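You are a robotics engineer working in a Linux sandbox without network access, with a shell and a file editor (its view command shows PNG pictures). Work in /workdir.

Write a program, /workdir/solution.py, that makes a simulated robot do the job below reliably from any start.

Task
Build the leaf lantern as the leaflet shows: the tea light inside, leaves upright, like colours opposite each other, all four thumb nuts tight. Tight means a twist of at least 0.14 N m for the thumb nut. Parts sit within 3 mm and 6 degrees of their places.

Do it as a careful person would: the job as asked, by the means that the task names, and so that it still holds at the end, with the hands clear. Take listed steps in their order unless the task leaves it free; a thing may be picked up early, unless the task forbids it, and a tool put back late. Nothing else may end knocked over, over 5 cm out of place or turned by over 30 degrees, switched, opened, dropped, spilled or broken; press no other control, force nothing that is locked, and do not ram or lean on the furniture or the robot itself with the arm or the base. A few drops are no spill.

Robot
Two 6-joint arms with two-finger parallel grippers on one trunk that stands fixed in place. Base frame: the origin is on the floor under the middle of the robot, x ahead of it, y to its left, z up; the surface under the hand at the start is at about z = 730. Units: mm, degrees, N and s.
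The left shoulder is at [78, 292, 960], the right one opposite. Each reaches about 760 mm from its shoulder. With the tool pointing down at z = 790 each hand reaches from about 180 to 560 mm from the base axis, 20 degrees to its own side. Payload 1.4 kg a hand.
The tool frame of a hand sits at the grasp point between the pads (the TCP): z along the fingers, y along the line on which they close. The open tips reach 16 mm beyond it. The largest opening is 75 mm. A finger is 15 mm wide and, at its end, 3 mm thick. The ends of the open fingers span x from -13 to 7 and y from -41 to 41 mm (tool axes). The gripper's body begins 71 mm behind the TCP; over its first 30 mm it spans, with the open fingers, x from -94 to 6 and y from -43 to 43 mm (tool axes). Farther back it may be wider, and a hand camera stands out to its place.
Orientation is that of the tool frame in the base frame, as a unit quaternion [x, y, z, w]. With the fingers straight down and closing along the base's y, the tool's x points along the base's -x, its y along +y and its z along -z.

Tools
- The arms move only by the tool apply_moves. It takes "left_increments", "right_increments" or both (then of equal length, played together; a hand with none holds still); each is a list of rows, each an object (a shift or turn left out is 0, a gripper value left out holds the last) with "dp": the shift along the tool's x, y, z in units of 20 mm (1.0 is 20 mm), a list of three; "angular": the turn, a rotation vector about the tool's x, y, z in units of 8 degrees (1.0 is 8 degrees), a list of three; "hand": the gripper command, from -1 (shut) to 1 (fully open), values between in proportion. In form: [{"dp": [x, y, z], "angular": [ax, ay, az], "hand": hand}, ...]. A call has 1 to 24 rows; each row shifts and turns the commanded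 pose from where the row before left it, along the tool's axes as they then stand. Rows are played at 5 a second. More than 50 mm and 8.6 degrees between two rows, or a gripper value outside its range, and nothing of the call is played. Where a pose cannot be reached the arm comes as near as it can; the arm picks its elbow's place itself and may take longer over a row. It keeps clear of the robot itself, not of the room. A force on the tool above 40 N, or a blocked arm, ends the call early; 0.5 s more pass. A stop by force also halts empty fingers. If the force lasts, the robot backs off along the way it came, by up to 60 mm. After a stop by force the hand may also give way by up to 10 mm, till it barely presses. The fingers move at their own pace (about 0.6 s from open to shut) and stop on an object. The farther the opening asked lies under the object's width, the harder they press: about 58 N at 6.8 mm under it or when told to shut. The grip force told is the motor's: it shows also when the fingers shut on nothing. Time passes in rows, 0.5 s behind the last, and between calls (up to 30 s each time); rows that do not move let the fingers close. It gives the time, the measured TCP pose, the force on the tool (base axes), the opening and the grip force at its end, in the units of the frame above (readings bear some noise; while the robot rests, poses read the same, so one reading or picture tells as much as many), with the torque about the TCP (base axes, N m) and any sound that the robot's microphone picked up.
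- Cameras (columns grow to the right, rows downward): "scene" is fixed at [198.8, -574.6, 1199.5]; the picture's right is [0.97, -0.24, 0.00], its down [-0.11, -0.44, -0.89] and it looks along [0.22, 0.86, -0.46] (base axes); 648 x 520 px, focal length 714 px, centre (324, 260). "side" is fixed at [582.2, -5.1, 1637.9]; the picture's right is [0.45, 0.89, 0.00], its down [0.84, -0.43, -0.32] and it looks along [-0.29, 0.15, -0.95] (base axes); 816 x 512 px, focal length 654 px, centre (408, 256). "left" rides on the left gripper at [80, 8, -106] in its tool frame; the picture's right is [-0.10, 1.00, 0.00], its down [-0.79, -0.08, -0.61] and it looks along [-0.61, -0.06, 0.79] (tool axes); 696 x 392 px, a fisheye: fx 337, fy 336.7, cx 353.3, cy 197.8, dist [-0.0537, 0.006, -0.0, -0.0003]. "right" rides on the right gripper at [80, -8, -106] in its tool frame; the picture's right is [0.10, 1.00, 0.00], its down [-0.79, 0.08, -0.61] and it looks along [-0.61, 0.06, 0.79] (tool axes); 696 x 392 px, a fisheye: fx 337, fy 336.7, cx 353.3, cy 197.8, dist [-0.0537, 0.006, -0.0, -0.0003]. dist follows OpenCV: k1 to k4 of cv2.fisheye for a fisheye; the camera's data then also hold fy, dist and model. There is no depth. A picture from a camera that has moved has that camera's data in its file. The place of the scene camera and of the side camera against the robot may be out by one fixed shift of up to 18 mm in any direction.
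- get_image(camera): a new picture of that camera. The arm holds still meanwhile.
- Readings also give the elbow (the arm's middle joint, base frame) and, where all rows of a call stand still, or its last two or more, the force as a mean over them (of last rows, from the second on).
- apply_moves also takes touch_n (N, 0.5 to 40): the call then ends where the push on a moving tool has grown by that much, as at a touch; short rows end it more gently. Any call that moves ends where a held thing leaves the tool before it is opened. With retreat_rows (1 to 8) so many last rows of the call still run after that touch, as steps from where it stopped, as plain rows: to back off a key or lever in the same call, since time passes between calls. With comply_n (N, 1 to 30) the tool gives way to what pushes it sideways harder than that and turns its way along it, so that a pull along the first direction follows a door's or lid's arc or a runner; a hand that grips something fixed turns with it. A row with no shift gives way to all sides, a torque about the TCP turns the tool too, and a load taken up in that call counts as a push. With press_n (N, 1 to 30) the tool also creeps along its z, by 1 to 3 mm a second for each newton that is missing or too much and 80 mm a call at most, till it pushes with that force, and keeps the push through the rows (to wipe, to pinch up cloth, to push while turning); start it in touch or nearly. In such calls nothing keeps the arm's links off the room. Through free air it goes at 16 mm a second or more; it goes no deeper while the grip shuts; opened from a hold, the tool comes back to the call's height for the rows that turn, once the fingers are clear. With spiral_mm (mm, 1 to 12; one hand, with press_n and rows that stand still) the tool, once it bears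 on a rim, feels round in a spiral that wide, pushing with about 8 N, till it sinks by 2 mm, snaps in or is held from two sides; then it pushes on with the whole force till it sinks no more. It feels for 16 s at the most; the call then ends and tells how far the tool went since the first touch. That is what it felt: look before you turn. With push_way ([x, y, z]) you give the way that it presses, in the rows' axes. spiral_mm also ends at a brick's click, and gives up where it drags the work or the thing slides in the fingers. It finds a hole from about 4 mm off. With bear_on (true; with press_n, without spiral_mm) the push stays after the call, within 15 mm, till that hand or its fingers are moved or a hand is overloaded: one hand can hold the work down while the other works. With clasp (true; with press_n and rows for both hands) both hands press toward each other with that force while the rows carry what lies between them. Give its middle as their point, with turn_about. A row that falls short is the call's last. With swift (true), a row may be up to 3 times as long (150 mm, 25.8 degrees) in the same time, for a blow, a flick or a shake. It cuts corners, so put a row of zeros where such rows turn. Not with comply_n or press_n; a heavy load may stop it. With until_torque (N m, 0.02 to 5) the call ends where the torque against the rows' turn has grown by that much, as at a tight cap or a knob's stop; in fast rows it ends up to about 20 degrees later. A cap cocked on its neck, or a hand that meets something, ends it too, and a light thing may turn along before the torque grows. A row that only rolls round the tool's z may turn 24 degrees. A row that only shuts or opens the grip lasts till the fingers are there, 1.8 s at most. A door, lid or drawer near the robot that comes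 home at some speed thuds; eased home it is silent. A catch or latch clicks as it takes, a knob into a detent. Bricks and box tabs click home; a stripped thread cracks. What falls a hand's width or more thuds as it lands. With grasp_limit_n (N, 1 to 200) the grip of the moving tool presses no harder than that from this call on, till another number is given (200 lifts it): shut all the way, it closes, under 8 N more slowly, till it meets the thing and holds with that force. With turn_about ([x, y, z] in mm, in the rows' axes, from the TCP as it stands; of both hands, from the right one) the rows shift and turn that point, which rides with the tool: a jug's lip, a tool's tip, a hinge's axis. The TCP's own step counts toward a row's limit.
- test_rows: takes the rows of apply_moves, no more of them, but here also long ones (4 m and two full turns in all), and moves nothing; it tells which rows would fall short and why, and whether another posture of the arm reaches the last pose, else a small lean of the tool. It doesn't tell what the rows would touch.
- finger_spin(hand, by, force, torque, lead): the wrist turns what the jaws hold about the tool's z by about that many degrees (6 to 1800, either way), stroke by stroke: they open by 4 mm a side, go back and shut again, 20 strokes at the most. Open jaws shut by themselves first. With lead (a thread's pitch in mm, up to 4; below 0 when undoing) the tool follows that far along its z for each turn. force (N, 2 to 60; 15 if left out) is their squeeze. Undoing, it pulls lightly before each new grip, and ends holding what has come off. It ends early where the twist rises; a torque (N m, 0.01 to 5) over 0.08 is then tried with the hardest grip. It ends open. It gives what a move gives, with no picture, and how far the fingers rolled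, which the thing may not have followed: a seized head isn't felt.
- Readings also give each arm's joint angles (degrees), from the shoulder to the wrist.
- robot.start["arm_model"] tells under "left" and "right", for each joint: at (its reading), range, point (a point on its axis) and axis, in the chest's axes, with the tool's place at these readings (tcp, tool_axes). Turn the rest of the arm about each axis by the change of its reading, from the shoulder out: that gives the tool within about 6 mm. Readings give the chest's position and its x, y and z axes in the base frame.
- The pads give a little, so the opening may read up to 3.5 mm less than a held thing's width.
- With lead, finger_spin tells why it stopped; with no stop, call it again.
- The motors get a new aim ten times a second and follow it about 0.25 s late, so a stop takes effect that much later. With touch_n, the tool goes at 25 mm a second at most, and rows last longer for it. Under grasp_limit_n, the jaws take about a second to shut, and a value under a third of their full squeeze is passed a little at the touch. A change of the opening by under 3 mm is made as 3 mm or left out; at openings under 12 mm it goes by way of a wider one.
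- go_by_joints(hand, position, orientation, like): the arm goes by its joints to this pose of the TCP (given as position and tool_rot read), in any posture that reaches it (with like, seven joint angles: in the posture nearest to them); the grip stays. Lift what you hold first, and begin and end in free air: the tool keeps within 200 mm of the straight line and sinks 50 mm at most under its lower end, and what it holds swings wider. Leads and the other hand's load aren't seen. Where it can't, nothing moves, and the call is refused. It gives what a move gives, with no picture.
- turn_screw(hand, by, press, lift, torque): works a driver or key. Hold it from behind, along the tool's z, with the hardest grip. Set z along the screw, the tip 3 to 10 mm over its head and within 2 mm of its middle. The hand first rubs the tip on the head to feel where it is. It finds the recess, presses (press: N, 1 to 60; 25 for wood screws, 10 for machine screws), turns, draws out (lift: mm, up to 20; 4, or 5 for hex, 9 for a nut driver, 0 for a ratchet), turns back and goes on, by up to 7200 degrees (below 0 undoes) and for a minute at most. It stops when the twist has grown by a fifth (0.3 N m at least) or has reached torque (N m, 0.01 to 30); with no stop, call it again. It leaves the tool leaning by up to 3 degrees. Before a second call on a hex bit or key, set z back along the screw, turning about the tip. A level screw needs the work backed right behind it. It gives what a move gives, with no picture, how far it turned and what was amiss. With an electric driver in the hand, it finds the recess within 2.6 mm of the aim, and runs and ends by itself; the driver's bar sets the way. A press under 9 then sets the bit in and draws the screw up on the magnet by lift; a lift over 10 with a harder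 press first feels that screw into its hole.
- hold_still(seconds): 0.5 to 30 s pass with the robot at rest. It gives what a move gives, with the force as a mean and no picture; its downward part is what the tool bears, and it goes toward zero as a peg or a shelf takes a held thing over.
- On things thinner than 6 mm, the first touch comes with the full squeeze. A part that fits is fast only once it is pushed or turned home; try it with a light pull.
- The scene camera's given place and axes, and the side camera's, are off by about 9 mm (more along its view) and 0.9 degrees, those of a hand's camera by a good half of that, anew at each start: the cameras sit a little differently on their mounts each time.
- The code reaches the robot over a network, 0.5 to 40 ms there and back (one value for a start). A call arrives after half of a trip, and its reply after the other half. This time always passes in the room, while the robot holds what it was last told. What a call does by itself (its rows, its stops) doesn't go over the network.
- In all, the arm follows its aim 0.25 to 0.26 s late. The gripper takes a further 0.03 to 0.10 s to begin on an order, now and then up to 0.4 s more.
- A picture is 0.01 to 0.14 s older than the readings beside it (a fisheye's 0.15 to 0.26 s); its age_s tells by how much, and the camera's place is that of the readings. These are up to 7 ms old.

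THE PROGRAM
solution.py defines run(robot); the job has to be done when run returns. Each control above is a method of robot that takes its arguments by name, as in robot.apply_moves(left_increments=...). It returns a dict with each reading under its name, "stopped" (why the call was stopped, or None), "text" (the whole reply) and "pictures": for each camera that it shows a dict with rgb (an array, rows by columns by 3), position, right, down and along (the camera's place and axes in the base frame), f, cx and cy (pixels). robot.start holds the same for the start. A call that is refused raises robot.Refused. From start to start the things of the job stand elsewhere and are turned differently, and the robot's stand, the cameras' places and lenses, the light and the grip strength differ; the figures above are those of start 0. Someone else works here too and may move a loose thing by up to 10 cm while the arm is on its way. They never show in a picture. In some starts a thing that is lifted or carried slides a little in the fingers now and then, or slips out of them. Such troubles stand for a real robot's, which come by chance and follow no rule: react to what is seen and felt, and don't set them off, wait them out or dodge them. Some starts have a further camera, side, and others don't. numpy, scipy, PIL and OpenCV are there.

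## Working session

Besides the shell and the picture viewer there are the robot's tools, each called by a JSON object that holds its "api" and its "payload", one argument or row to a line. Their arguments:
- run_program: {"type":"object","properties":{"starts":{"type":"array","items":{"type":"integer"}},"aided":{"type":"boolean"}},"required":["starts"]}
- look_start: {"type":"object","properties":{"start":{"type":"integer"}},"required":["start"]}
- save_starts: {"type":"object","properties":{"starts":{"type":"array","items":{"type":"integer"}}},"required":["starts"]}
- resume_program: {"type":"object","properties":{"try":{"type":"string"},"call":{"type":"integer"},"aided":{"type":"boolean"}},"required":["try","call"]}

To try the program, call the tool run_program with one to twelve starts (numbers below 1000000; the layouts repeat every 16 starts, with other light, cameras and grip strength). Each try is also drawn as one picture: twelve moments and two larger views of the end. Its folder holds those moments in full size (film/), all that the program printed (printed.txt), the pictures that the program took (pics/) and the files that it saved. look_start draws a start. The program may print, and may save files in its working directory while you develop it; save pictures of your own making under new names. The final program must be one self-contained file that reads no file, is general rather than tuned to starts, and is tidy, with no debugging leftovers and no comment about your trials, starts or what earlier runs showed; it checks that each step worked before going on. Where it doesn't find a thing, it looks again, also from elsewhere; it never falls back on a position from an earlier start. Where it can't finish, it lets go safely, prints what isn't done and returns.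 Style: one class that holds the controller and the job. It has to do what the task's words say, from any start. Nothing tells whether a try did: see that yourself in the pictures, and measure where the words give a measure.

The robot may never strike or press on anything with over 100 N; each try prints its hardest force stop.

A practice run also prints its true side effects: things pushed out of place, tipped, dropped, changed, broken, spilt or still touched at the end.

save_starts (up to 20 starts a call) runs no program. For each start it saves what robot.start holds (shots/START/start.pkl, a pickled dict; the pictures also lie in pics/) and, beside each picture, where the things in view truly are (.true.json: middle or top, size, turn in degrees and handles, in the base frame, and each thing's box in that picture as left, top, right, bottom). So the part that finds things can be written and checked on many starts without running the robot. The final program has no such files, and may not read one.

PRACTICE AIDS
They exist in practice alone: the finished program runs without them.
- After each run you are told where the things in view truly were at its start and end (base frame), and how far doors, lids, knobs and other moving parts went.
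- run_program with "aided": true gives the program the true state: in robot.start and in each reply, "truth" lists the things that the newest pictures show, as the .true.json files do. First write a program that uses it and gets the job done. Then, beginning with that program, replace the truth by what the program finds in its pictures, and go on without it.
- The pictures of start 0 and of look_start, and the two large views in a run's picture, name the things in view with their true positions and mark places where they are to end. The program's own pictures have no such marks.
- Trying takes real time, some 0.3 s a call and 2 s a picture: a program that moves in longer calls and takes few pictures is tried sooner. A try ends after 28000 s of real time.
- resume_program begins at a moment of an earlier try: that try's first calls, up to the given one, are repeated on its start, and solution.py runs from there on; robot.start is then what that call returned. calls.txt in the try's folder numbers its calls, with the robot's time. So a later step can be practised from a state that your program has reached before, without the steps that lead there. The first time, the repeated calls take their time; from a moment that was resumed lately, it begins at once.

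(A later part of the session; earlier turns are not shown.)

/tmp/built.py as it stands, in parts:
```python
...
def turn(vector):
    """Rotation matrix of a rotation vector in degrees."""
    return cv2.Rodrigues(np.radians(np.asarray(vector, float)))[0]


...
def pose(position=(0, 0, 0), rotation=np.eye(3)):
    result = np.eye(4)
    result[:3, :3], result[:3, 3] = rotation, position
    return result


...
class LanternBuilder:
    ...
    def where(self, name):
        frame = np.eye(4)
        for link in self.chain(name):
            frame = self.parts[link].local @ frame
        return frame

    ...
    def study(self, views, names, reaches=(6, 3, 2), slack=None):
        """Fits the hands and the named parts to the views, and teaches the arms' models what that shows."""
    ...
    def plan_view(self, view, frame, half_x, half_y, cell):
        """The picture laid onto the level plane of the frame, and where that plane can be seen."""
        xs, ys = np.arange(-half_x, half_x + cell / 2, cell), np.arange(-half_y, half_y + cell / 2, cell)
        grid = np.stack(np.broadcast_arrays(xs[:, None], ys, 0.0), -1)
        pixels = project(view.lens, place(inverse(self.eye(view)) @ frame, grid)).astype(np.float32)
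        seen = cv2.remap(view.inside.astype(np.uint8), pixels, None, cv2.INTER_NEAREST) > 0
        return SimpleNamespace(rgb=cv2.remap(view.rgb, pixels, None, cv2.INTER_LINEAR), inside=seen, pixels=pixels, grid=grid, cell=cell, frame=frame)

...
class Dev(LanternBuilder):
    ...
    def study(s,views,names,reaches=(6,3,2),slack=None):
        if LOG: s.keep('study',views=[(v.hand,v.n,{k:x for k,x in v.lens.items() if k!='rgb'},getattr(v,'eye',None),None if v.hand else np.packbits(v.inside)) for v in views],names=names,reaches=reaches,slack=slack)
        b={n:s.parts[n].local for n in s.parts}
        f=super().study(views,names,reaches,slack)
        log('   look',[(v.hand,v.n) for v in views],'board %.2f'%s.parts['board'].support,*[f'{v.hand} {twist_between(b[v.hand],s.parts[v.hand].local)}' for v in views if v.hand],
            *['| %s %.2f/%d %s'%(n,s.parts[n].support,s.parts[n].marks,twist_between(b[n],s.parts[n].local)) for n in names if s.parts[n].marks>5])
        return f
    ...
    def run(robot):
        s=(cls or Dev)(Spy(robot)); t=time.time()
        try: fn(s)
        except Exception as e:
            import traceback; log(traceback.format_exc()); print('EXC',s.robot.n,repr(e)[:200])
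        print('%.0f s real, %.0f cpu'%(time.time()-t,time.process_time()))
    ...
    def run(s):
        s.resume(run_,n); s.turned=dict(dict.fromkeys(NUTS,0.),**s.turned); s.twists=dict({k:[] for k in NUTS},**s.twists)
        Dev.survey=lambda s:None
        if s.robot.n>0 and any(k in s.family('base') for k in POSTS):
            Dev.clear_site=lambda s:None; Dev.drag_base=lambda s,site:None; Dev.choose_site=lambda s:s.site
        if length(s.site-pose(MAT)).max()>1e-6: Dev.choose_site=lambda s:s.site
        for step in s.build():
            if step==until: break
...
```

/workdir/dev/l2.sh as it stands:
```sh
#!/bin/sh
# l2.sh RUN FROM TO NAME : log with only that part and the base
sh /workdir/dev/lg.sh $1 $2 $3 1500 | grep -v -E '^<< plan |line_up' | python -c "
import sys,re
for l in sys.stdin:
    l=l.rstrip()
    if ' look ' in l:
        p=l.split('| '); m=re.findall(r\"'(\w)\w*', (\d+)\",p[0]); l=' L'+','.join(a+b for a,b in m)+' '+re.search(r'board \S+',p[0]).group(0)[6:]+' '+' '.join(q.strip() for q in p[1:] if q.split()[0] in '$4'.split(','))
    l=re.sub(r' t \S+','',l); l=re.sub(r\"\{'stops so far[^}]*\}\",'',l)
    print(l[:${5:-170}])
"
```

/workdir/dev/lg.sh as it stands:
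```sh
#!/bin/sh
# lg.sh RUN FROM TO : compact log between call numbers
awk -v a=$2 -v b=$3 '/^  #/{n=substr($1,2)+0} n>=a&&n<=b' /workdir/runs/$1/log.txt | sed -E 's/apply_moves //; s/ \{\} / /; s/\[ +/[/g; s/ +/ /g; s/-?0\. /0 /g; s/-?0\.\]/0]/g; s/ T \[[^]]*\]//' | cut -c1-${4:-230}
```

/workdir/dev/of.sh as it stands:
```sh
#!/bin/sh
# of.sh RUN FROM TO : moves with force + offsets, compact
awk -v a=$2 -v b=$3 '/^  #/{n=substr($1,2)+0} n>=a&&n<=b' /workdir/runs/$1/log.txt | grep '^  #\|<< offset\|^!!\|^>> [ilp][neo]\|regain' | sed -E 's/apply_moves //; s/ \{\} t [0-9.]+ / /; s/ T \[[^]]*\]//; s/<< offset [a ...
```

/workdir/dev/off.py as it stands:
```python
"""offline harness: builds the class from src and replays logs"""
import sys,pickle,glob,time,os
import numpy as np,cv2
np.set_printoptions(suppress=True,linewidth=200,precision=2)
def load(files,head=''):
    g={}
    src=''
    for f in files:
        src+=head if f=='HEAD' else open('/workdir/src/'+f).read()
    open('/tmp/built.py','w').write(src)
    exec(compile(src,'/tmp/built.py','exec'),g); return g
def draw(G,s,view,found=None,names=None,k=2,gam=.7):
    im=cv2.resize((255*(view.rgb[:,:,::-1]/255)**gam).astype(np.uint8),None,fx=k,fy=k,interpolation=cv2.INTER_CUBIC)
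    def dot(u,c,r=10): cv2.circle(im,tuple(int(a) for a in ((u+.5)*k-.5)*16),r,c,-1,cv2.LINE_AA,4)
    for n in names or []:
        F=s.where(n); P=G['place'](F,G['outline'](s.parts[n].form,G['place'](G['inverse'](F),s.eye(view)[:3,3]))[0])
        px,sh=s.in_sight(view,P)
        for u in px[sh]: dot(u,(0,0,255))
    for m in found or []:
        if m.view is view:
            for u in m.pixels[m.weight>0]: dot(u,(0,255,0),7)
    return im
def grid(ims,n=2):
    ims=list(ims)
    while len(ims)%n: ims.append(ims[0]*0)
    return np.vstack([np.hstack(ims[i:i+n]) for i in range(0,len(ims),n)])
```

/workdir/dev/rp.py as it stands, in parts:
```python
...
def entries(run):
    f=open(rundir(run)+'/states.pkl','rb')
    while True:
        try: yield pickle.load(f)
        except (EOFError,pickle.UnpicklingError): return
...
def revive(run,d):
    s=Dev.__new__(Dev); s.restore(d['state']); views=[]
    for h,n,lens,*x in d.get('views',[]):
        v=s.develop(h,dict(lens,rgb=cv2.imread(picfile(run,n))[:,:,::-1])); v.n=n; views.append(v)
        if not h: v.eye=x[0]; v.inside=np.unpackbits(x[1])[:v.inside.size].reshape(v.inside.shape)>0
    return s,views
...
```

```bash
cd /workdir; cat dev/rp.py; sh dev/l2.sh 033_start74 380 404 pane0,base 200
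```

```text
"""replay looks: rp.py RUN OUT n[,zoom[,name]] ..."""
from off import *
import types
def build():
    src=''.join(open(f).read() for f in sorted(glob.glob('/workdir/src/[a-y]*.py')))+open('/workdir/dev/devmix.py').read()
    open('/tmp/built.py','w').write(src); g={'__name__':'off'}; exec(compile(src,'/tmp/built.py','exec'),g); return g
G=build(); globals().update({k:v for k,v in G.items() if k[0]!='_' and k not in('log',)})
def rundir(run): return f'/workdir/runs/{run}' if os.path.isdir(f'/workdir/runs/{run}') else sorted(glob.glob(f'/workdir/runs/{run}*'))[-1]
def entries(run):
    f=open(rundir(run)+'/states.pkl','rb')
    while True:
        try: yield pickle.load(f)
        except (EOFError,pickle.UnpicklingError): return
def picfile(run,n):
    R=rundir(run); calls=[int(l.split()[0]) for l in open(R+'/calls.txt') if 'get_image' in l]
    pics=sorted([f for f in glob.glob(R+'/pics/*.png') if not os.path.basename(f).startswith('000_')],key=lambda f:int(os.path.basename(f).split('_')[0]))
    return dict(zip(calls[::-1],pics[::-1]))[n]
def revive(run,d):
    s=Dev.__new__(Dev); s.restore(d['state']); views=[]
    for h,n,lens,*x in d.get('views',[]):
        v=s.develop(h,dict(lens,rgb=cv2.imread(picfile(run,n))[:,:,::-1])); v.n=n; views.append(v)
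        if not h: v.eye=x[0]; v.inside=np.unpackbits(x[1])[:v.inside.size].reshape(v.inside.shape)>0
    return s,views
def crop(s,v,found,names,k,centre=None,size=(700,440),gam=.6):
    im=draw(G,s,v,found,names,k,gam)
    if centre is None: return im
    u=(project(v.lens,place(inverse(s.eye(v)),centre))+.5)*k
    return cv2.getRectSubPix(im,size,(float(u[0]),float(u[1])))
if __name__=='__main__':
    run=sys.argv[1]; ims=[]; E={}
    for d in entries(run):
        for v in d.get('views',[]):
            if v[0]: E[v[1]]=d
    for a in sys.argv[3:]:
        a=a.split(','); n=min(k for k in E if k>=int(a[0])); d=E[n]; s,views=revive(run,d)
        f=s.study(views,d['names'],d['reaches'],d['slack']); v=[v for v in views if v.n==n][0]
        k=float(a[1]) if len(a)>1 else 1
        c=place(s.where(a[2]),[0,0,float(a[3]) if len(a)>3 else 10]) if len(a)>2 else None
        im=crop(s,v,f if k>1.5 else None,[] if len(a)>4 else ['board']+d['names'],k,c)
        if c is None: im=cv2.resize(im,(700,440)) if k==1 else im
        cv2.putText(im,str(n),(5,25),0,.8,(0,0,255),2); ims.append(im)
    cv2.imwrite(sys.argv[2],grid(ims,2 if ims[0].shape[1]<800 else 1))
 #380 right 2 w 2.0 F [0.4, -0.5, -0.1]
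 #381 right 2 w 2.0 F [-1.5, -1.0, -0.6]
 #382 right 2 w 2.0 F [2.3, 1.7, 0.4]
 Lr383,l384 0.99 pane0 0.70/182 [0.24 0 0.27 0 -0.15 -0.01] base 0.84/248 [0.03 -0.08 -0.1 0 0.01 0 ]
 #385 right 2 w 2.0 F [-1.9, -1.4, -0.6]
 #386 right 2 w 2.0 F [1.8, 0.6, 0.2]
 #387 right 2 w 2.0 F [0.1, 0.6, 0.2]
 #388 right 2 w 2.0 F [-3.2, -2.1, -1.4]
 Lr389,l390 0.97 pane0 0.73/183 [0.33 0.04 0.65 -0.02 -0.04 0.02] base 0.83/246 [-0.1 0.08 0.13 0.04 0.06 -0.01]
<< offset pane0 [-0.97 0.19 102.73] 0.0s
 #391 right 4 w 2.0 F [2.3, 1.0, 0.8]
 Lr392,l393 0.98 pane0 0.69/175 [-0.46 -0.01 -0.08 -0.02 0.18 0.05] base 0.88/250 [0.22 -0.13 -0.16 -0.02 -0.06 -0.06]
<< offset pane0 [-1.57 -0.36 92.74] 0.0s
<< offset pane0 [-1.57 -0.36 92.74] 0.0s
 #394 right 3 w 2.0 F [1.7, 2.0, 0.3]
 Lr395,l396 0.97 pane0 0.64/157 [-0.2 0.05 -0.52 0.05 0.1 -0.02] base 0.84/265 [0.05 0.08 0.02 -0.04 -0.01 -0.02]
<< offset pane0 [-0.75 -0.89 79.78] 0.0s
<< offset pane0 [-0.75 -0.89 79.78] 0.0s
 #397 right 6 w 2.0 F [0.0, 0.8, 0.3]
 Lr398,l399 0.99 pane0 0.65/99 [-0.03 0.3 -0.35 0.2 -0.09 0.01] base 0.83/268 [-0.15 0.51 0.1 -0.09 -0.04 -0.27]
<< offset pane0 [-1.18 0.17 45.98] 0.0s
<< offset pane0 [-1.18 0.17 45.98] 0.0s
 #400 right 5 w 2.0 F [2.1, 0.4, 0.8]
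 Lr401,l402 0.98 pane0 0.31/57 [0.58 -0.08 -0.34 0.03 -0.39 -0.02] base 0.84/274 [0.05 0.16 -0.04 0 0.02 -0.43]
<< regain pane0 True 1.4s
 Lr401,l402 0.98 pane0 0.55/74 [0.4 -0.04 -0.01 -0.06 -0.26 0.05] base 0.83/259 [-0.02 0.01 -0.01 0 0.01 -0.02]
<< offset pane0 [-0.92 -13.6 9.02] 0.0s
<< offset pane0 [-0.92 -13.6 9.02] 0.0s
<< offset pane0 [-0.92 -13.6 9.02] 0.0s
 #403 right 5 w 2.0 F [0.4, 0.0, 4.9]
 Lr404,l405 0.96 pane0 0.64/37 [-0.51 0.13 -0.03 0.03 0.24 0.06] base 0.81/255 [0.29 0.04 0.36 0.46 0.31 -0.14]
<< offset pane0 [-0.49 -8.23 -0.64] 0.0s
<< offset pane0 [-0.49 -8.23 -0.64] 0.0s
<< offset pane0 [-0.49 -8.23 -0.64] 0.0s
<< offset pane0 [-0.49 -8.23 -0.64] 0.0s
>> bar right <[-9.74 -108.31 114.14] z[0.04 0.33 -0.94] yaw -90> does not get the pane right down
!! TROUBLE 405 the right hand does not get the pane right down
>> recover
>> back_off left
>> back_off right
```

```bash
cd /workdir/dev; python rp.py 033_start74 ../v/a1.png 401,2.5,pane0,50 402,2.5,pane0,50 398,2.5,pane0,50 399,2.5,pane0,50
```

```text
(no output)
```

View /workdir/v/a1.png

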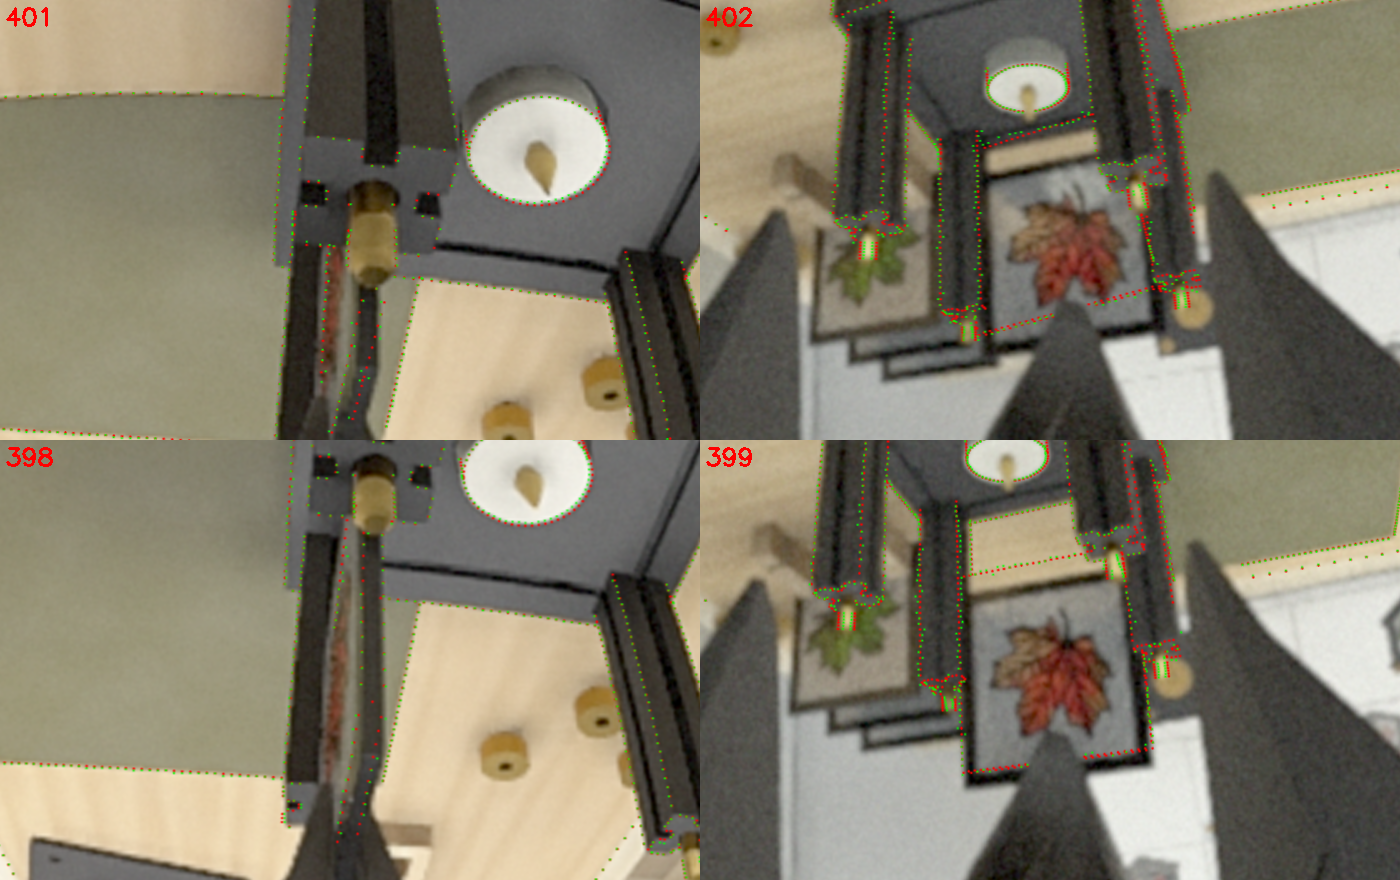

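```bash
cd /workdir; sh dev/l2.sh 033_start74 345 380 pane0 170
```

```text
 #346 left 6 w 19.1 F [0.6, -0.1, 0.2]
 Ll347,r348 0.96 
<< offset post3 [0.59 0.44 45.36] 0.0s
<< offset post3 [0.59 0.44 45.36] 0.0s
 #349 left 5 w 19.1 F [-0.1, -0.7, 1.6]
 Ll350,r351 0.96 
<< offset post3 [0.52 0.49 17.57] 0.0s
<< offset post3 [0.52 0.49 17.57] 0.0s
 #352 left 3 w 19.1 F [0.3, -0.4, 0.1]
 Ll353,r354 0.96 
<< offset post3 [0.15 0.24 5.78] 0.0s
<< offset post3 [0.15 0.24 5.78] 0.0s
 #355 left 4 w 19.1 F [-2.0, 1.4, 5.2]
 Ll356,r357 0.96 
<< offset post3 [-0.79 -0.7 -0.1 ] 0.0s
<< offset post3 [-0.79 -0.7 -0.1 ] 0.0s
<< offset post3 [-0.79 -0.7 -0.1 ] 0.0s
<< offset post3 [-0.79 -0.7 -0.1 ] 0.0s
>> let_go left post3 seat<[-50 50 11.] z[0 0 1.] yaw 0>
 #358 left 1 w 30.4 F [-0.5, -0.5, 0.3]
>> back_off left
 #359 left 4 w 30.4 F [-0.2, 0.1, -1.2]
 Ll360,r361 0.96 
== MARK 361 post3 t=364
>> install [pane0 pane1 pane2 pane3] seat<[50 0 11.] z[0 0 1.] yaw 90>
>> fetch [pane0 pane1 pane2 pane3] seat<[50 0 11.] z[0 0 1.] yaw 90>
<< lookout left <[-241.53 -55.93 197.65] z[0.48 -0.13 -0.87] yaw 165> 0.1s
>> travel left <[-241.53 -55.93 197.65] z[0.48 -0.13 -0.87] yaw 165> 75
 #362 left 6 w 74.6 F [0.5, -0.6, -0.1]
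>> pick right pane0 <[-2.96 0 92.34] z[0.42 0 -0.91] yaw 180>
>> travel right <[-7.85 -238.06 124.27] z[0.03 0.42 -0.91] yaw -89> 22
 #363 right 6 w 22.4 F [-0.3, -0.5, -0.5]
 Lr364 0.89 pane0 0.57/88 [-0.05 -0.35 0.03 0 0 0.04]
<< regain pane0 False 0.2s
 Lr364 0.89 pane0 0.53/88 [-0.17 0.08 -0.01 0.01 0.01 0.02]
 #365 right 2 w 22.4 F [-0.3, -0.3, 1.4]
 Lr366 0.94 pane0 0.55/92 [0.92 0.18 0 -0.1 0 -0.11]
<< regain pane0 False 0.3s
 Lr366 0.94 pane0 0.57/92 [0.02 0.02 0 -0.01 0 -0.01]
 #367 right 3 w 22.4 F [-0.3, 0.6, 1.1]
 Lr368 0.96 pane0 0.60/99 [0.74 0.03 0 0.12 0 0.14]
<< regain pane0 False 0.2s
 Lr368 0.96 pane0 0.58/97 [-0.79 -0.07 0 0.01 0 0.07]
 #369 right 1 {'grasp_limit_n': 200} w 2.0 F [0.5, -0.5, 1.5]
 Lr370 0.94 pane0 0.55/70 [-0.02 -0.2 0 -0.24 0 -0.06]
<< regain pane0 True 0.3s
 Lr370 0.94 pane0 0.65/73 [0.09 -0.01 0 0 0 -0.02]
 #371 right 5 w 2.0 F [0.8, -0.4, -0.3]
 Lr372 0.94 pane0 0.51/90 [1.22 0.14 0.23 0.15 -0.62 -0.32]
<< regain pane0 True 0.3s
 Lr372 0.94 pane0 0.65/85 [1.08 0.13 0.04 0.09 -0.61 -0.05]
>> insert right pane0 seat<[50 0 11.] z[0 0 1.] yaw 90>
>> travel right <[-11.46 -108.21 234.12] z[0.04 0.33 -0.94] yaw -90>
 #373 right 17 w 2.0 F [-0.4, -0.1, 0.6]
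 Lr374,l375 0.98 pane0 0.65/185 [-9.55 -0.79 0.12 -0.55 5.21 0.58]
 #376 right 2 w 2.0 F [3.3, 2.8, 0.4]
 Lr377,l378 0.98 pane0 0.68/182 [-0.29 -0.06 0.29 -0.07 0.23 0.06]
 #379 right 2 w 2.0 F [-0.5, 0.6, -0.5]
 #380 right 2 w 2.0 F [0.4, -0.5, -0.1]
```

```bash
cd /workdir; grep -n "TROUBLE\|MARK" runs/033_start73/log.txt | sed -n 8,22p; sh dev/l2.sh 033_start73 385 443 pane0,pane1,pane2,pane3 150 | awk '{print}' | sed -E 's/pane[0-9] [0-9.]+\/[0-9]+ \[-?0[ .][^]]*\] ?$//' | uniq | head -90
```

```text
433:== MARK 276 post0 t=274
504:== MARK 328 post3 t=312
630:!! TROUBLE 443 the right hand does not get the pane in
742:!! TROUBLE 546 the right hand does not get the pane in
854:== MARK 608 pane0 t=490
914:== MARK 648 pane1 t=519
978:== MARK 693 pane2 t=550
1042:!! TROUBLE 736 the right hand does not get the pane right down
1098:!! TROUBLE 766 the pane has not stayed as it was put
1125:== MARK 777 pane3 t=632
1177:== MARK 808 roof t=661
1322:== MARK 914 faste t=810
1478:== MARK 1034 faste t=971
1625:== MARK 1144 faste t=1128
1780:== MARK 1263 faste t=1291
 #386 right 4 w 2.1 F [2.3, 0.4, 9.0]
 Lr387,l388 0.98 
<< offset pane0 [0.44 0.92 100.96] 0.0s
 #389 right 2 w 2.1 F [2.1, 0.5, 0.7]
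 #390 right 2 w 2.1 F [-0.7, 0.1, 0.9]
 #391 right 2 w 2.1 F [1.7, 2.0, 1.8]
 #392 right 2 w 2.1 F [0.1, -1.0, 0.0]
 Lr393,l394 0.99 
 #395 right 2 w 2.1 F [-0.8, -0.3, -1.3]
 #396 right 2 w 2.1 F [0.0, -0.6, -1.4]
 Lr397,l398 0.99 
 #399 right 2 w 2.1 F [1.9, 1.7, 0.2]
 Lr400,l401 0.98 
<< offset pane0 [-0.87 -0.45 103.22] 0.0s
 #402 right 5 w 2.1 F [2.1, -0.3, 7.0]
 Lr403,l404 0.96 
<< offset pane0 [-0.63 0.09 100.47] 0.0s
 #405 right 2 w 2.1 F [-2.3, -1.3, -0.3]
 #406 right 2 w 2.1 F [1.3, 1.7, 0.3]
 #407 right 2 w 2.1 F [0.2, 1.0, 0.5]
 #408 right 2 w 2.1 F [0.4, -0.1, -0.2]
 #409 right 2 w 2.1 F [1.1, 0.3, 1.4]
 Lr410,l411 0.98 
 #412 right 2 w 2.1 F [1.7, 1.5, 0.2]
 #413 right 2 w 2.1 F [-0.8, -0.5, -1.0]
 Lr414,l415 0.99 
<< offset pane0 [-0.72 -0.52 102.78] 0.0s
 #416 right 4 w 2.1 F [1.4, 0.1, 8.9]
 Lr417,l418 0.99 
<< offset pane0 [-1.16 0.22 100.96] 0.0s
 #419 right 2 w 2.1 F [-1.7, -1.0, -1.5]
 #420 right 2 w 2.1 F [0.7, -0.6, 0.2]
 Lr421,l422 1.00 
<< offset pane0 [-1.14 -1.91 103.17] 0.0s
 #423 right 5 w 2.1 F [1.5, 0.4, 10.3]
 Lr424,l425 1.00 
<< offset pane0 [0.79 -0.78 101.18] 0.0s
 #426 right 2 w 2.1 F [-1.7, -1.3, -0.8]
 #427 right 2 w 2.1 F [0.7, 0.3, 0.5]
 Lr428,l429 0.99 
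 #430 right 2 w 2.1 F [3.6, 2.1, 2.5]
 #431 right 2 w 2.1 F [-1.2, -0.5, 0.0]
 Lr432,l433 0.99 
 #434 right 2 w 2.1 F [-0.6, 0.9, 0.4]
 Lr435,l436 0.98 
 #437 right 2 w 2.1 F [2.4, 1.5, 1.3]
 Lr438,l439 0.99 
<< offset pane0 [1.25 -0.45 101.98] 0.0s
 #440 right 4 w 2.1 F [1.8, 1.2, 8.4]
 Lr441,l442 0.99 
<< offset pane0 [2.41 -0.48 101.45] 0.0s
 #443 right 2 w 2.1 F [-4.6, -2.1, -0.5]
>> bar right <[74.53 -102.58 103.7 ] z[-0.06 0.53 -0.84] yaw -83> does not get the pane in
!! TROUBLE 443 the right hand does not get the pane in
>> recover
>> back_off left
>> back_off right
```

```bash
cd /workdir; sh dev/l2.sh 033_start73 329 385 pane0 170 | grep -v '^ #' | head -40; cd dev; python rp.py 033_start73 ../v/a1.png 387,3,pane0,5 388,3,pane0,30 441,3,pane0,5 442,3,pane0,30
```

```text
>> pick right pane0 <[-3.5 0 92.06] z[0.5 0 -0.87] yaw 180>
>> travel right <[-7.94 -238.34 123.99] z[0.03 0.5 -0.87] yaw -89> 22
 Lr332 0.85 pane0 0.91/44 [0.2 0.15 0.03 0.32 0.01 -0.03]
 Lr334 0.77 pane0 0.98/47 [-0.99 -0.11 -0.01 0.11 -0.01 0.06]
 Lr336 0.79 pane0 0.83/50 [0.09 -0.29 0 -0.13 0 0.02]
 Lr338 0.81 pane0 0.82/45 [-0.62 0.12 0 0.34 0 0 ]
 Lr340 0.96 pane0 0.65/45 [-2.33 0.15 0.27 0.12 1.47 -0.41]
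>> insert right pane0 seat<[50 0 11.] z[0 0 1.] yaw 90>
>> travel right <[75.14 -104.25 223.69] z[-0.06 0.53 -0.84] yaw -83>
 Lr342,l343 0.99 pane0 0.94/143 [4.19 1.28 0.38 0.89 -1.67 -0.41]
 Lr346,l347 0.99 pane0 0.92/142 [0.22 0.57 -0.03 0.32 -0.19 -0.05]
<< offset pane0 [-1.01 -0.3 102.75] 0.0s
 Lr349,l350 0.98 pane0 0.86/140 [-0.89 -0.54 0.37 -0.31 0.43 0.07]
<< offset pane0 [1.88 0.52 100.25] 0.0s
 Lr356,l357 0.99 pane0 0.95/142 [0.74 0.4 -0.13 0.25 -0.31 -0.12]
 Lr360,l361 0.99 pane0 0.82/143 [0.04 0.56 0.02 0.3 -0.1 -0.08]
<< offset pane0 [-0.36 0.09 103.12] 0.0s
 Lr363,l364 0.98 pane0 0.87/141 [-0.4 -0.41 0.44 -0.24 0.25 0.21]
<< offset pane0 [0.8 0.66 100.19] 0.0s
 Lr368,l369 0.98 pane0 0.89/143 [0.38 0.84 -0.26 0.48 -0.21 -0.24]
 Lr373,l374 0.99 pane0 0.79/141 [0.44 0.88 0.12 0.54 -0.33 -0.3 ]
 Lr379,l380 0.99 pane0 0.80/141 [0.08 0.03 0.02 0.02 -0.15 0.2 ]
 Lr384,l385 0.98 pane0 0.77/142 [-0.01 0.2 0.08 0.11 0.07 -0.03]
<< offset pane0 [0.3 0.46 102.4 ] 0.0s
```

View /workdir/v/a1.png

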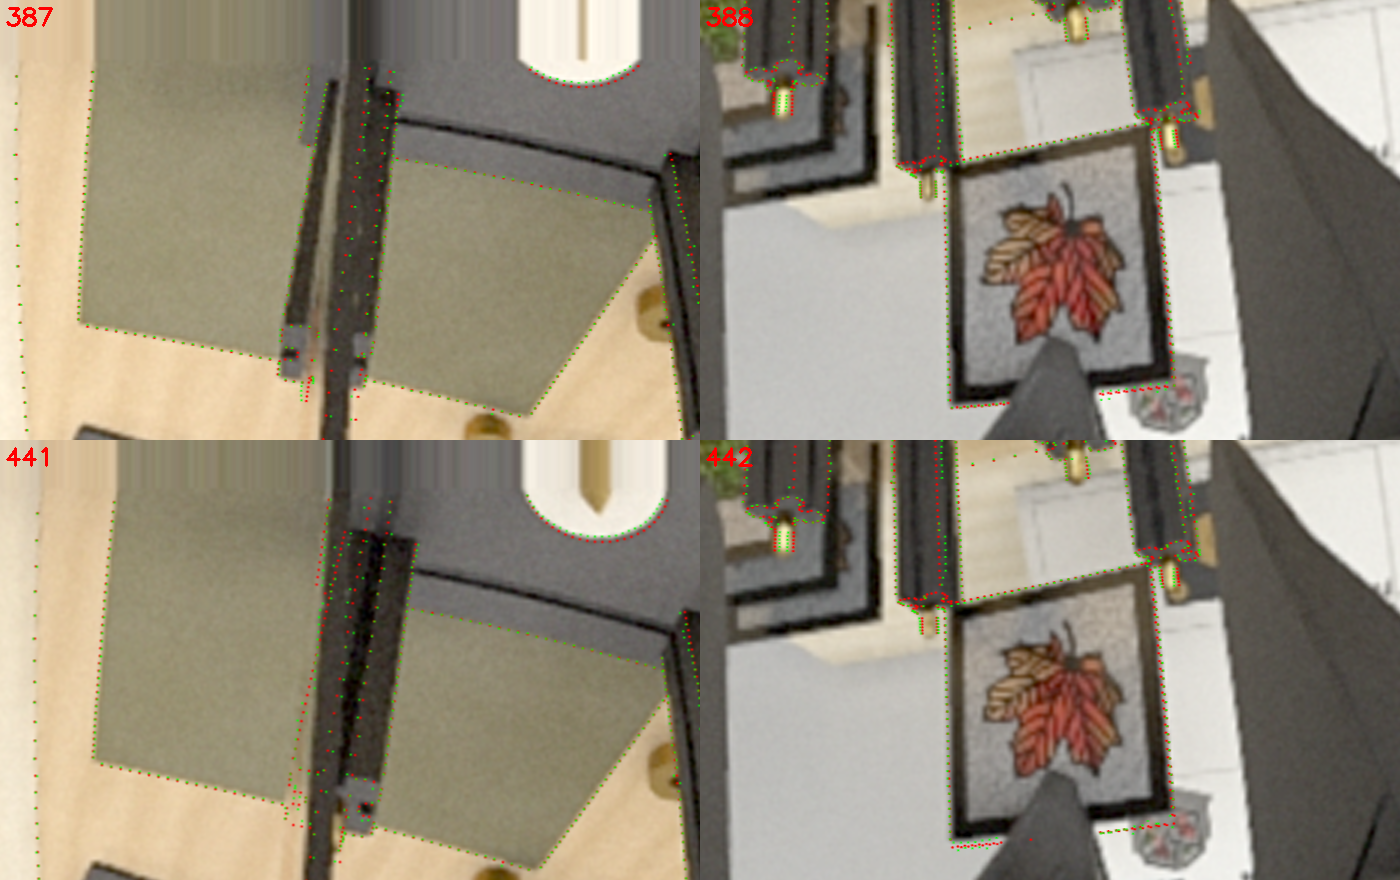

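```bash
cd /workdir; grep -n "TROUBLE\|MARK" runs/033_start79/log.txt | head -14; sh dev/l2.sh 033_start79 215 262 post0,post1,post2,post3 200 | grep -v "^<< offset" | sed -E 's/post[0-9] [0-9.]+\/[0-9]+ \[-?0[ .][^]]*\]//2' | cut -c1-130 | head -70
```

```text
28:== MARK 32 survey t=54
86:== MARK 58 light t=106
208:!! TROUBLE 113 the thumb nut slipped out of the fingers
230:== MARK 123 clear t=191
273:== MARK 158 bring t=220
276:== MARK 158 light t=220
345:== MARK 207 post3 t=255
403:!! TROUBLE 244 the left hand does not get the post right down
455:!! TROUBLE 276 the left hand does not get the post right down
507:!! TROUBLE 307 the left hand does not get the post right down
567:!! TROUBLE 349 the left hand does not get the post right down
645:!! TROUBLE 381 the left hand does not get the post in
759:== MARK 441 post2 t=418
834:== MARK 497 post1 t=460
 #216 left 5 w 19.3 F [0.3, 0.4, -1.3]
 Ll217 1.00 post2 0.66/97 [-2.03 0.42 -0.33 0.23 1.34 0.11] post3 0.98/46 [0 -0.04 0.04 0.08 -0.1 0.15]
>> insert left post2 seat<[50 50 11.] z[0 0 1.] yaw 0>
>> travel left <[-38.62 52.25 222.6 ] z[0.36 -0.05 -0.93] yaw 172>
 #218 left 13 w 19.3 F [-3.7, 2.7, -1.2]
 Ll219,r220 0.99 post2 0.77/142 [1.11 -0.06 0.16 -0.06 -0.64 0.25] post3 0.87/133 [-0.16 -0.15 -0.19 -0.06 0.09 -0.17]
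 #221 left 2 w 19.3 F [1.1, -2.1, 0.6]
 Ll222,r223 1.00 post2 0.73/140 [0.42 -0.02 0.19 -0.04 -0.25 0.05] 
 #224 left 4 w 19.3 F [2.7, -1.4, -0.1]
 Ll225,r226 0.99 post2 0.73/144 [-0.23 0.04 0.07 0.1 0.18 -0.21] 
 #227 left 5 w 19.3 F [1.4, -0.5, 0.6]
 Ll228,r229 1.00 post2 0.77/138 [-0.29 -0.07 -0.03 -0.14 0.11 0 ] 
 #230 left 6 w 19.3 F [-3.7, 2.3, -1.6]
 Ll231,r232 0.98 post2 0.78/136 [-0.29 0.01 0.09 0.01 0.17 -0.07] 
 #233 left 5 w 19.3 F [0.0, 0.1, 0.5]
 Ll234,r235 0.98 post2 0.76/135 [-0.34 -0.01 0 -0.01 0.22 -0.13] 
 #236 left 3 w 19.3 F [1.4, -1.0, 0.6]
 Ll237,r238 0.99 post2 0.72/131 [-0.14 0 0 0.01 0.06 -0.09] 
 #239 left 4 w 19.3 F [-0.4, 0.2, 10.6]
 Ll240,r241 0.98 post2 0.77/131 [-0.67 0.08 -0.32 0.06 0.73 0.05] 
 #242 left 4 w 19.3 F [-2.1, 1.7, 18.3]
 Ll243,r244 0.96 post2 0.82/116 [-1.88 0.08 0 0.03 1.3 -0.13] post3 0.77/151 [0.05 0.1 0.09 -0.1 -0.01 -0.05]
>> bar left <[-37.55 51.92 87.6 ] z[0.36 -0.05 -0.93] yaw 172> does not get the post right down
!! TROUBLE 244 the left hand does not get the post right down
>> recover
>> back_off left
 #245 left 8 w 19.3 F [-2.3, 1.6, -0.3]
>> back_off right
>> install [post0 post1 post2 post3] seat<[50 50 11.] z[0 0 1.] yaw 0>
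>> fetch [post0 post1 post2] seat<[50 50 11.] z[0 0 1.] yaw 0>
<< lookout right <[-272.69 -39.62 196.92] z[0.48 0.13 -0.87] yaw -165> 0.1s
>> travel right <[-272.69 -39.62 196.92] z[0.48 0.13 -0.87] yaw -165> 75
 #246 right 11 w 75.0 F [0.0, -0.4, -0.5]
>> pick left post2 <[-3.31 -0.2 75.45] z[0.39 0 -0.92] yaw -180>
>> insert left post2 seat<[50 50 11.] z[0 0 1.] yaw 0>
>> travel left <[-34.38 55.75 222.29] z[-0.05 -0.38 -0.92] yaw 83>
 #247 left 15 w 19.3 F [3.6, -2.7, 0.9]
 Ll248,r249 0.96 post2 0.69/148 [0.76 -0.18 0.21 -0.16 -0.57 -0.03] 
 #250 left 2 w 19.3 F [4.6, -3.9, 1.4]
 Ll251,r252 0.97 post2 0.71/148 [0.53 -0.06 0.03 -0.03 -0.44 -0.04] 
 #253 left 2 w 19.3 F [1.5, -1.2, 0.4]
 Ll254,r255 0.98 post2 0.67/147 [-0.81 0.11 -0.08 0.08 0.54 -0.09] 
 #256 left 4 w 19.3 F [2.7, -1.0, 0.6]
 Ll257,r258 0.98 post2 0.67/148 [0.41 -0.01 0.17 0.01 -0.54 -0.1 ] 
 #259 left 5 w 19.3 F [1.0, -1.5, 0.9]
 Ll260,r261 0.97 post2 0.68/147 [0.31 -0.05 0.01 -0.03 -0.05 -0.04] 
 #262 left 6 w 19.3 F [-0.3, 0.3, 0.9]
 Ll263,r264 0.98 post2 0.71/145 [-0.21 0.05 -0.05 0.08 0.14 -0.03] 
```

```bash
cd /workdir; sh dev/l2.sh 033_start79 207 217 post2 200 | grep -v "^<< offset" | cut -c1-130; sh dev/of.sh 033_start79 236 244; cd dev; python rp.py 033_start79 ../v/a1.png 225,3,post2,50 226,3,post2,50 243,3,post2,70 244,3,post2,60
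```

```text
 #208 left 15 w 35.2 F [1.0, -0.3, 0.9]
 Ll209 0.99 post2 0.68/89 [0.18 -0.02 0 0.08 -0.04 -0.37]
 #210 left 2 w 35.2 F [-0.3, -0.4, 0.9]
 Ll211 0.98 post2 0.81/89 [-0.02 0.22 -0.01 -0.22 0.06 0.21]
 #212 left 3 w 35.2 F [-0.8, -0.5, 1.4]
 Ll213 0.96 post2 0.82/88 [0.17 -0.21 0.01 0.03 0 0.03]
 #214 left 1 {'grasp_limit_n': 200} w 19.3 F [0.6, 0.7, 1.4]
 Ll215 0.97 post2 0.71/88 [0.14 -0.14 0.01 0.07 0.02 0.06]
 #216 left 5 w 19.3 F [0.3, 0.4, -1.3]
 Ll217 1.00 post2 0.66/97 [-2.03 0.42 -0.33 0.23 1.34 0.11]
>> insert left post2 seat<[50 50 11.] z[0 0 1.] yaw 0>
>> travel left <[-38.62 52.25 222.6 ] z[0.36 -0.05 -0.93] yaw 172>

 #236 left 3 w 19.3 F [1.4, -1.0, 0.6]   -> [-0.25 0.32 6.03]
 #239 left 4 w 19.3 F [-0.4, 0.2, 10.6]   -> [-0.88 0.38 4.1 ]
 #242 left 4 w 19.3 F [-2.1, 1.7, 18.3]   -> [-0.09 0.27 3.51] !! TROUBLE 244 the left hand does not get the post right down
```

View /workdir/v/a1.png

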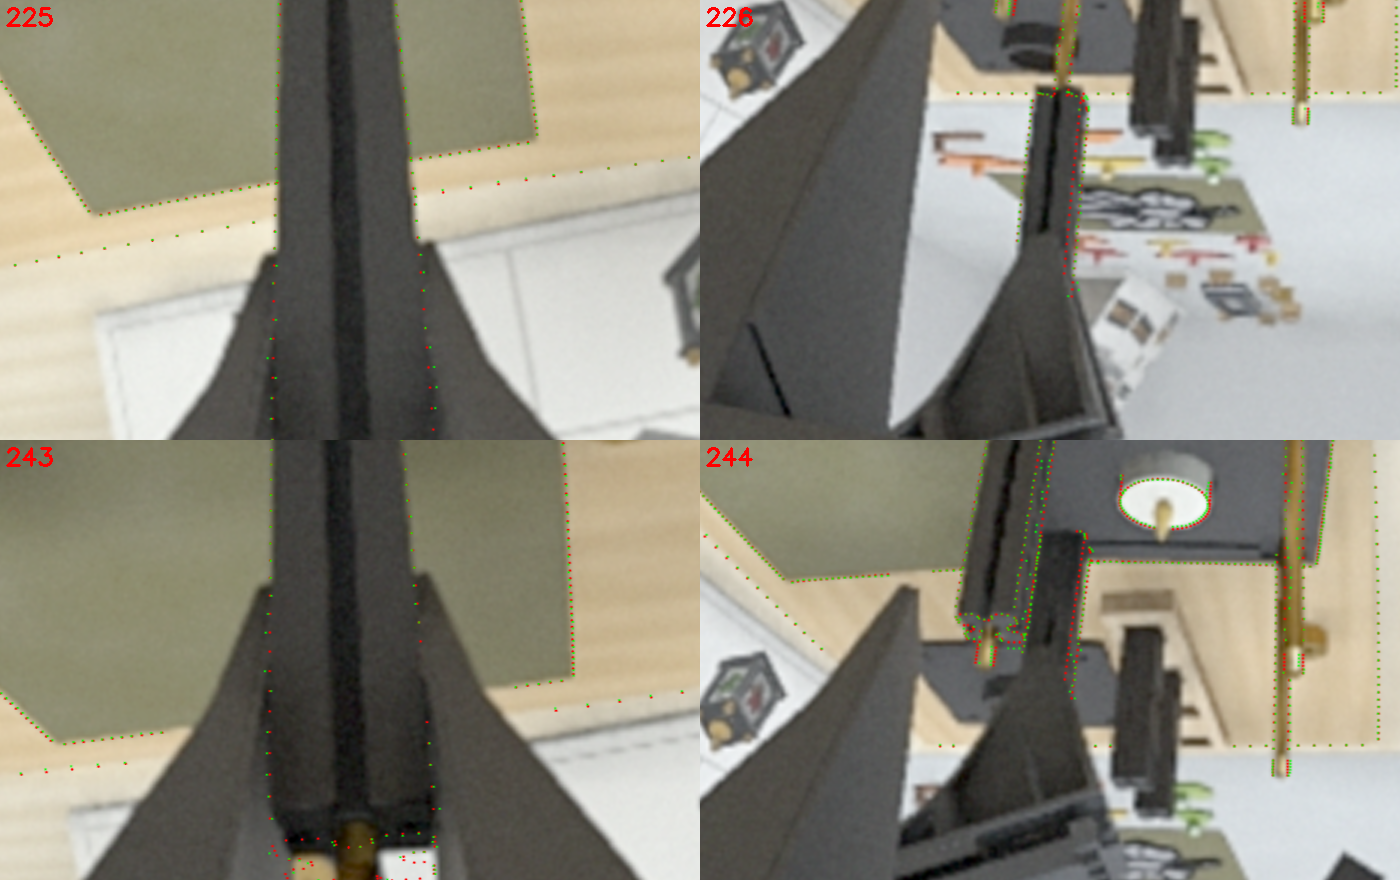

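```bash
cd /workdir; for x in "76 586 589" "71 429 432" "73 763 766"; do set -- $x; sh dev/l2.sh 033_start$1 $2 $3 pane0,pane1,pane2,pane3 250 | grep -v "^<< offset" | sed -E 's/\[[^]]*\]//g' | cut -c1-130 | head -9; done; for x in "75 1172 1175" "71 998 1001"; do set -- $x; sh dev/l2.sh 033_start$1 $2 $3 nut0,nut1,nut2,nut3,base 250 | grep -v "^<< offset" | cut -c1-190 | head -9; done
```

```text
 #586 right 1 w 13.9 F 
>> back_off right
 #587 right 2 w 13.9 F 
 Lr588,l589 1.00 pane3 0.39/50  pane0 1.00/40  pane1 0.76/31  pane2 0.63/34 
>> lose pane3 has not stayed as it was put
!! TROUBLE 589 the pane has not stayed as it was put
>> recover
>> back_off left
>> back_off right
 #429 right 1 w 14.0 F 
>> back_off right
 #430 right 3 w 14.0 F 
 Lr431,l432 0.97 pane1 0.25/47  pane0 0.93/29 
>> lose pane1 has not stayed as it was put
!! TROUBLE 432 the pane has not stayed as it was put
>> recover
>> back_off left
>> back_off right
 #764 right 1 w 14.0 F 
>> back_off right
 Lr765,l766 0.96 pane3 0.35/47  pane0 1.00/39  pane1 0.80/29  pane2 0.60/34 
>> lose pane3 has not stayed as it was put
!! TROUBLE 766 the pane has not stayed as it was put
>> recover
>> back_off left
>> back_off right
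>> install  seat< z yaw 90>
 #1172 right 1 w 20.3 F [-1.1, -1.4, -0.4]
 #1173 right 1 w 34.3 F [-1.0, -0.2, -1.0]
 #1174 right 9 {'swift': True} w 34.3 F [-2.3, -0.9, 0.1]
 Lr1175 1.00 nut0 0.38/74 [0.16 0 0.2 0 0 0 ] base 0.85/71 [-0.17 -2.74 0.06 -0.13 0 -0.64] nut1 0.90/30 [-0.11 0.03 -0.41 0 0 0 ] nut3 0.91/70 [-0.27 0 0.4 0 0 0 ] nut2 0.86/28 [0.13 0.05 -
>> lose nut0 is not on its rod
!! TROUBLE 1175 the thumb nut is not on its rod
>> recover
>> back_off left
 #998 right 1 w 19.4 F [-2.6, -0.6, -2.9]
 #999 right 1 w 34.4 F [1.3, 0.0, -0.3]
 #1000 right 15 {'swift': True} w 34.4 F [1.4, 1.6, -0.7]
 Lr1001 0.99 nut3 0.37/67 [0.1 0.08 0.12 0 0 0 ] base 0.92/36 [-2.28 -1.89 -0.07 -0.21 -0.11 -0.22] nut0 0.94/71 [-0.12 -0.14 -0.46 0 0 0 ] nut1 0.92/24 [-0.06 0 0.01 0 0 0 ] nut2 0.33/47 [0
>> lose nut3 is not on its rod
!! TROUBLE 1001 the thumb nut is not on its rod
>> recover
>> back_off left
>> back_off right
```

```bash
cd /workdir/dev; python - <<'E'
import subprocess,cv2,numpy as np
subprocess.run('python rp.py 033_start71 ../v/b1.png 431,3,pane1,80 432,3,pane1,60 1001,4,nut3,7; python rp.py 033_start75 ../v/b2.png 1175,4,nut0,7',shell=True)
a=cv2.imread('../v/b1.png'); b=cv2.imread('../v/b2.png'); a[440:880,700:1400]=b[:440,:700]; cv2.imwrite('../v/a1.png',a)
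E
```

```text
(no output)
```

View /workdir/v/a1.png

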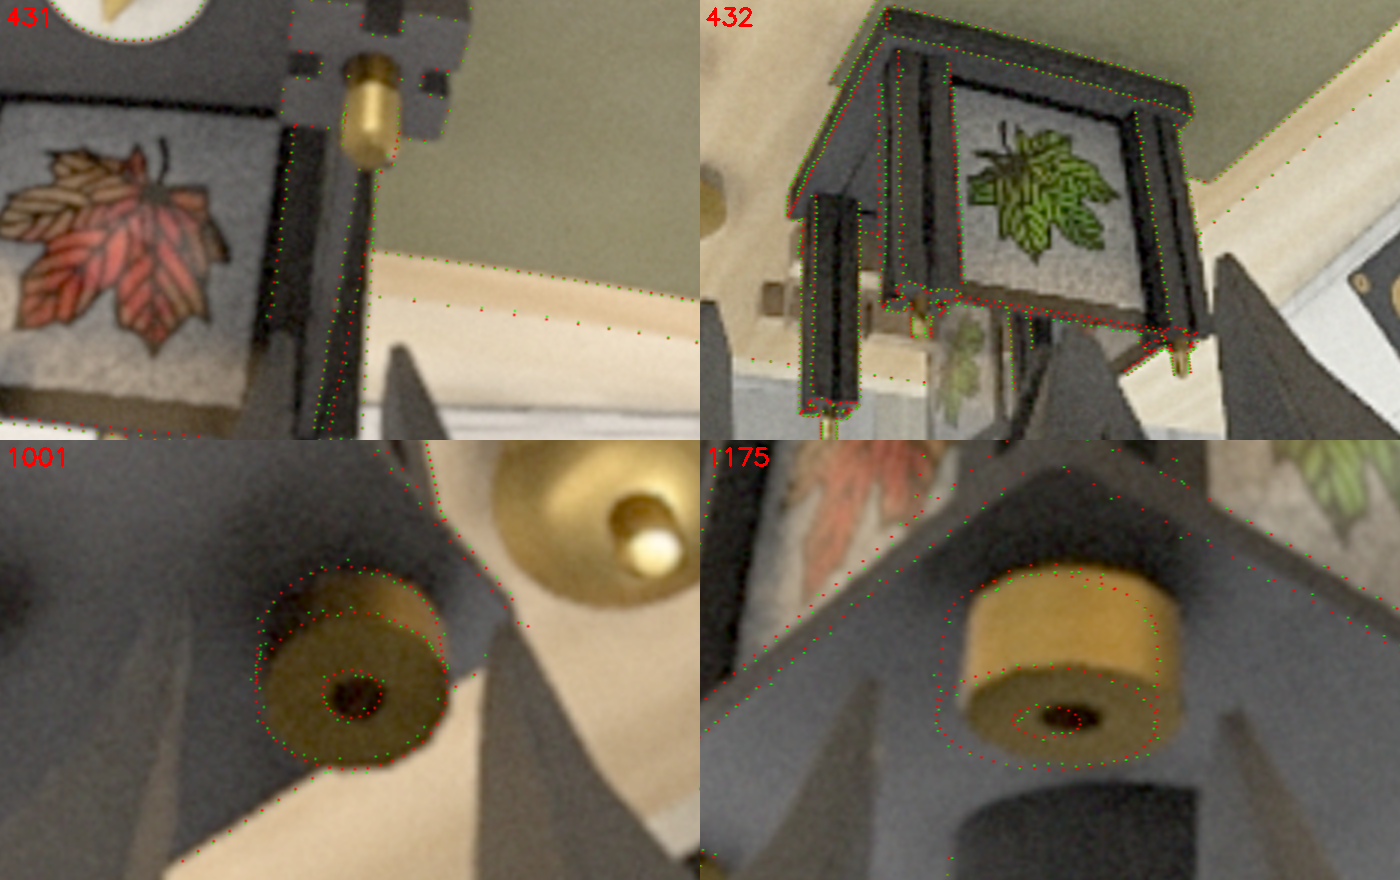

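```bash
cd /workdir/dev; cat off.py | head -40; cat > t8.py <<'E'
from rp import *
E={}
ims=[]
for run,ns in (('033_start73',(343,347)),('033_start74',(375,378)),('033_start71',(396,400))):
    for d in entries(run):
        if d['tag']=='study' and len(d['views'])==2 and ns[0]<=d['views'][1][1]<=ns[1]+8 and d['names'][0].startswith('pane'):
            s,views=revive(run,d); s.study(views,d['names'],d['reaches'],d['slack']); n=d['names'][0]
            v=views[1]; F=s.where(n)@pose([0,0,49],turn(X*90))
            p=s.plan_view(v,F,52,58,.25); im=cv2.resize(np.uint8(255*(p.rgb.transpose(1,0,2)[::-1,:,::-1]/255)**.7),None,fx=1,fy=1)
            g=p.rgb[...,1]
            for nm,prof,off in (('x',g[:,80:130].mean(1),52),('z',g[60:100].mean(0),58)):
                dd=np.abs(np.gradient(prof)); pk=[i for i in range(2,len(dd)-2) if dd[i]==dd[max(0,i-6):i+7].max() and dd[i]>2 and abs(i*.25-off)>30]
                print(run,n,nm,[i*.25-off for i in pk],end='; ')
            print(); ims.append(im); break
cv2.imwrite('../v/a1.png',np.hstack(ims))
E
python t8.py
```

```text
"""offline harness: builds the class from src and replays logs"""
import sys,pickle,glob,time,os
import numpy as np,cv2
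np.set_printoptions(suppress=True,linewidth=200,precision=2)
def load(files,head=''):
    g={}
    src=''
    for f in files:
        src+=head if f=='HEAD' else open('/workdir/src/'+f).read()
    open('/tmp/built.py','w').write(src)
    exec(compile(src,'/tmp/built.py','exec'),g); return g
def draw(G,s,view,found=None,names=None,k=2,gam=.7):
    im=cv2.resize((255*(view.rgb[:,:,::-1]/255)**gam).astype(np.uint8),None,fx=k,fy=k,interpolation=cv2.INTER_CUBIC)
    def dot(u,c,r=10): cv2.circle(im,tuple(int(a) for a in ((u+.5)*k-.5)*16),r,c,-1,cv2.LINE_AA,4)
    for n in names or []:
        F=s.where(n); P=G['place'](F,G['outline'](s.parts[n].form,G['place'](G['inverse'](F),s.eye(view)[:3,3]))[0])
        px,sh=s.in_sight(view,P)
        for u in px[sh]: dot(u,(0,0,255))
    for m in found or []:
        if m.view is view:
            for u in m.pixels[m.weight>0]: dot(u,(0,255,0),7)
    return im
def grid(ims,n=2):
    ims=list(ims)
    while len(ims)%n: ims.append(ims[0]*0)
    return np.vstack([np.hstack(ims[i:i+n]) for i in range(0,len(ims),n)])
033_start73 pane0 x [-42.75, -36.25, 34.75, 42.75]; 033_start73 pane0 z [-48.75, -41.5, -34.5, 41.25, 48.5]; 
033_start74 pane0 x [-43.0, -36.5, 35.75, 42.25, 45.75]; 033_start74 pane0 z [-51.5, -46.25, -40.75, -33.75, 49.5, 56.25]; 
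033_start71 pane1 x [-47.5, -43.5, -34.5, 36.75, 43.25]; 033_start71 pane1 z [-53.75, -49.25, -41.75, 40.75, 48.75]; 
```

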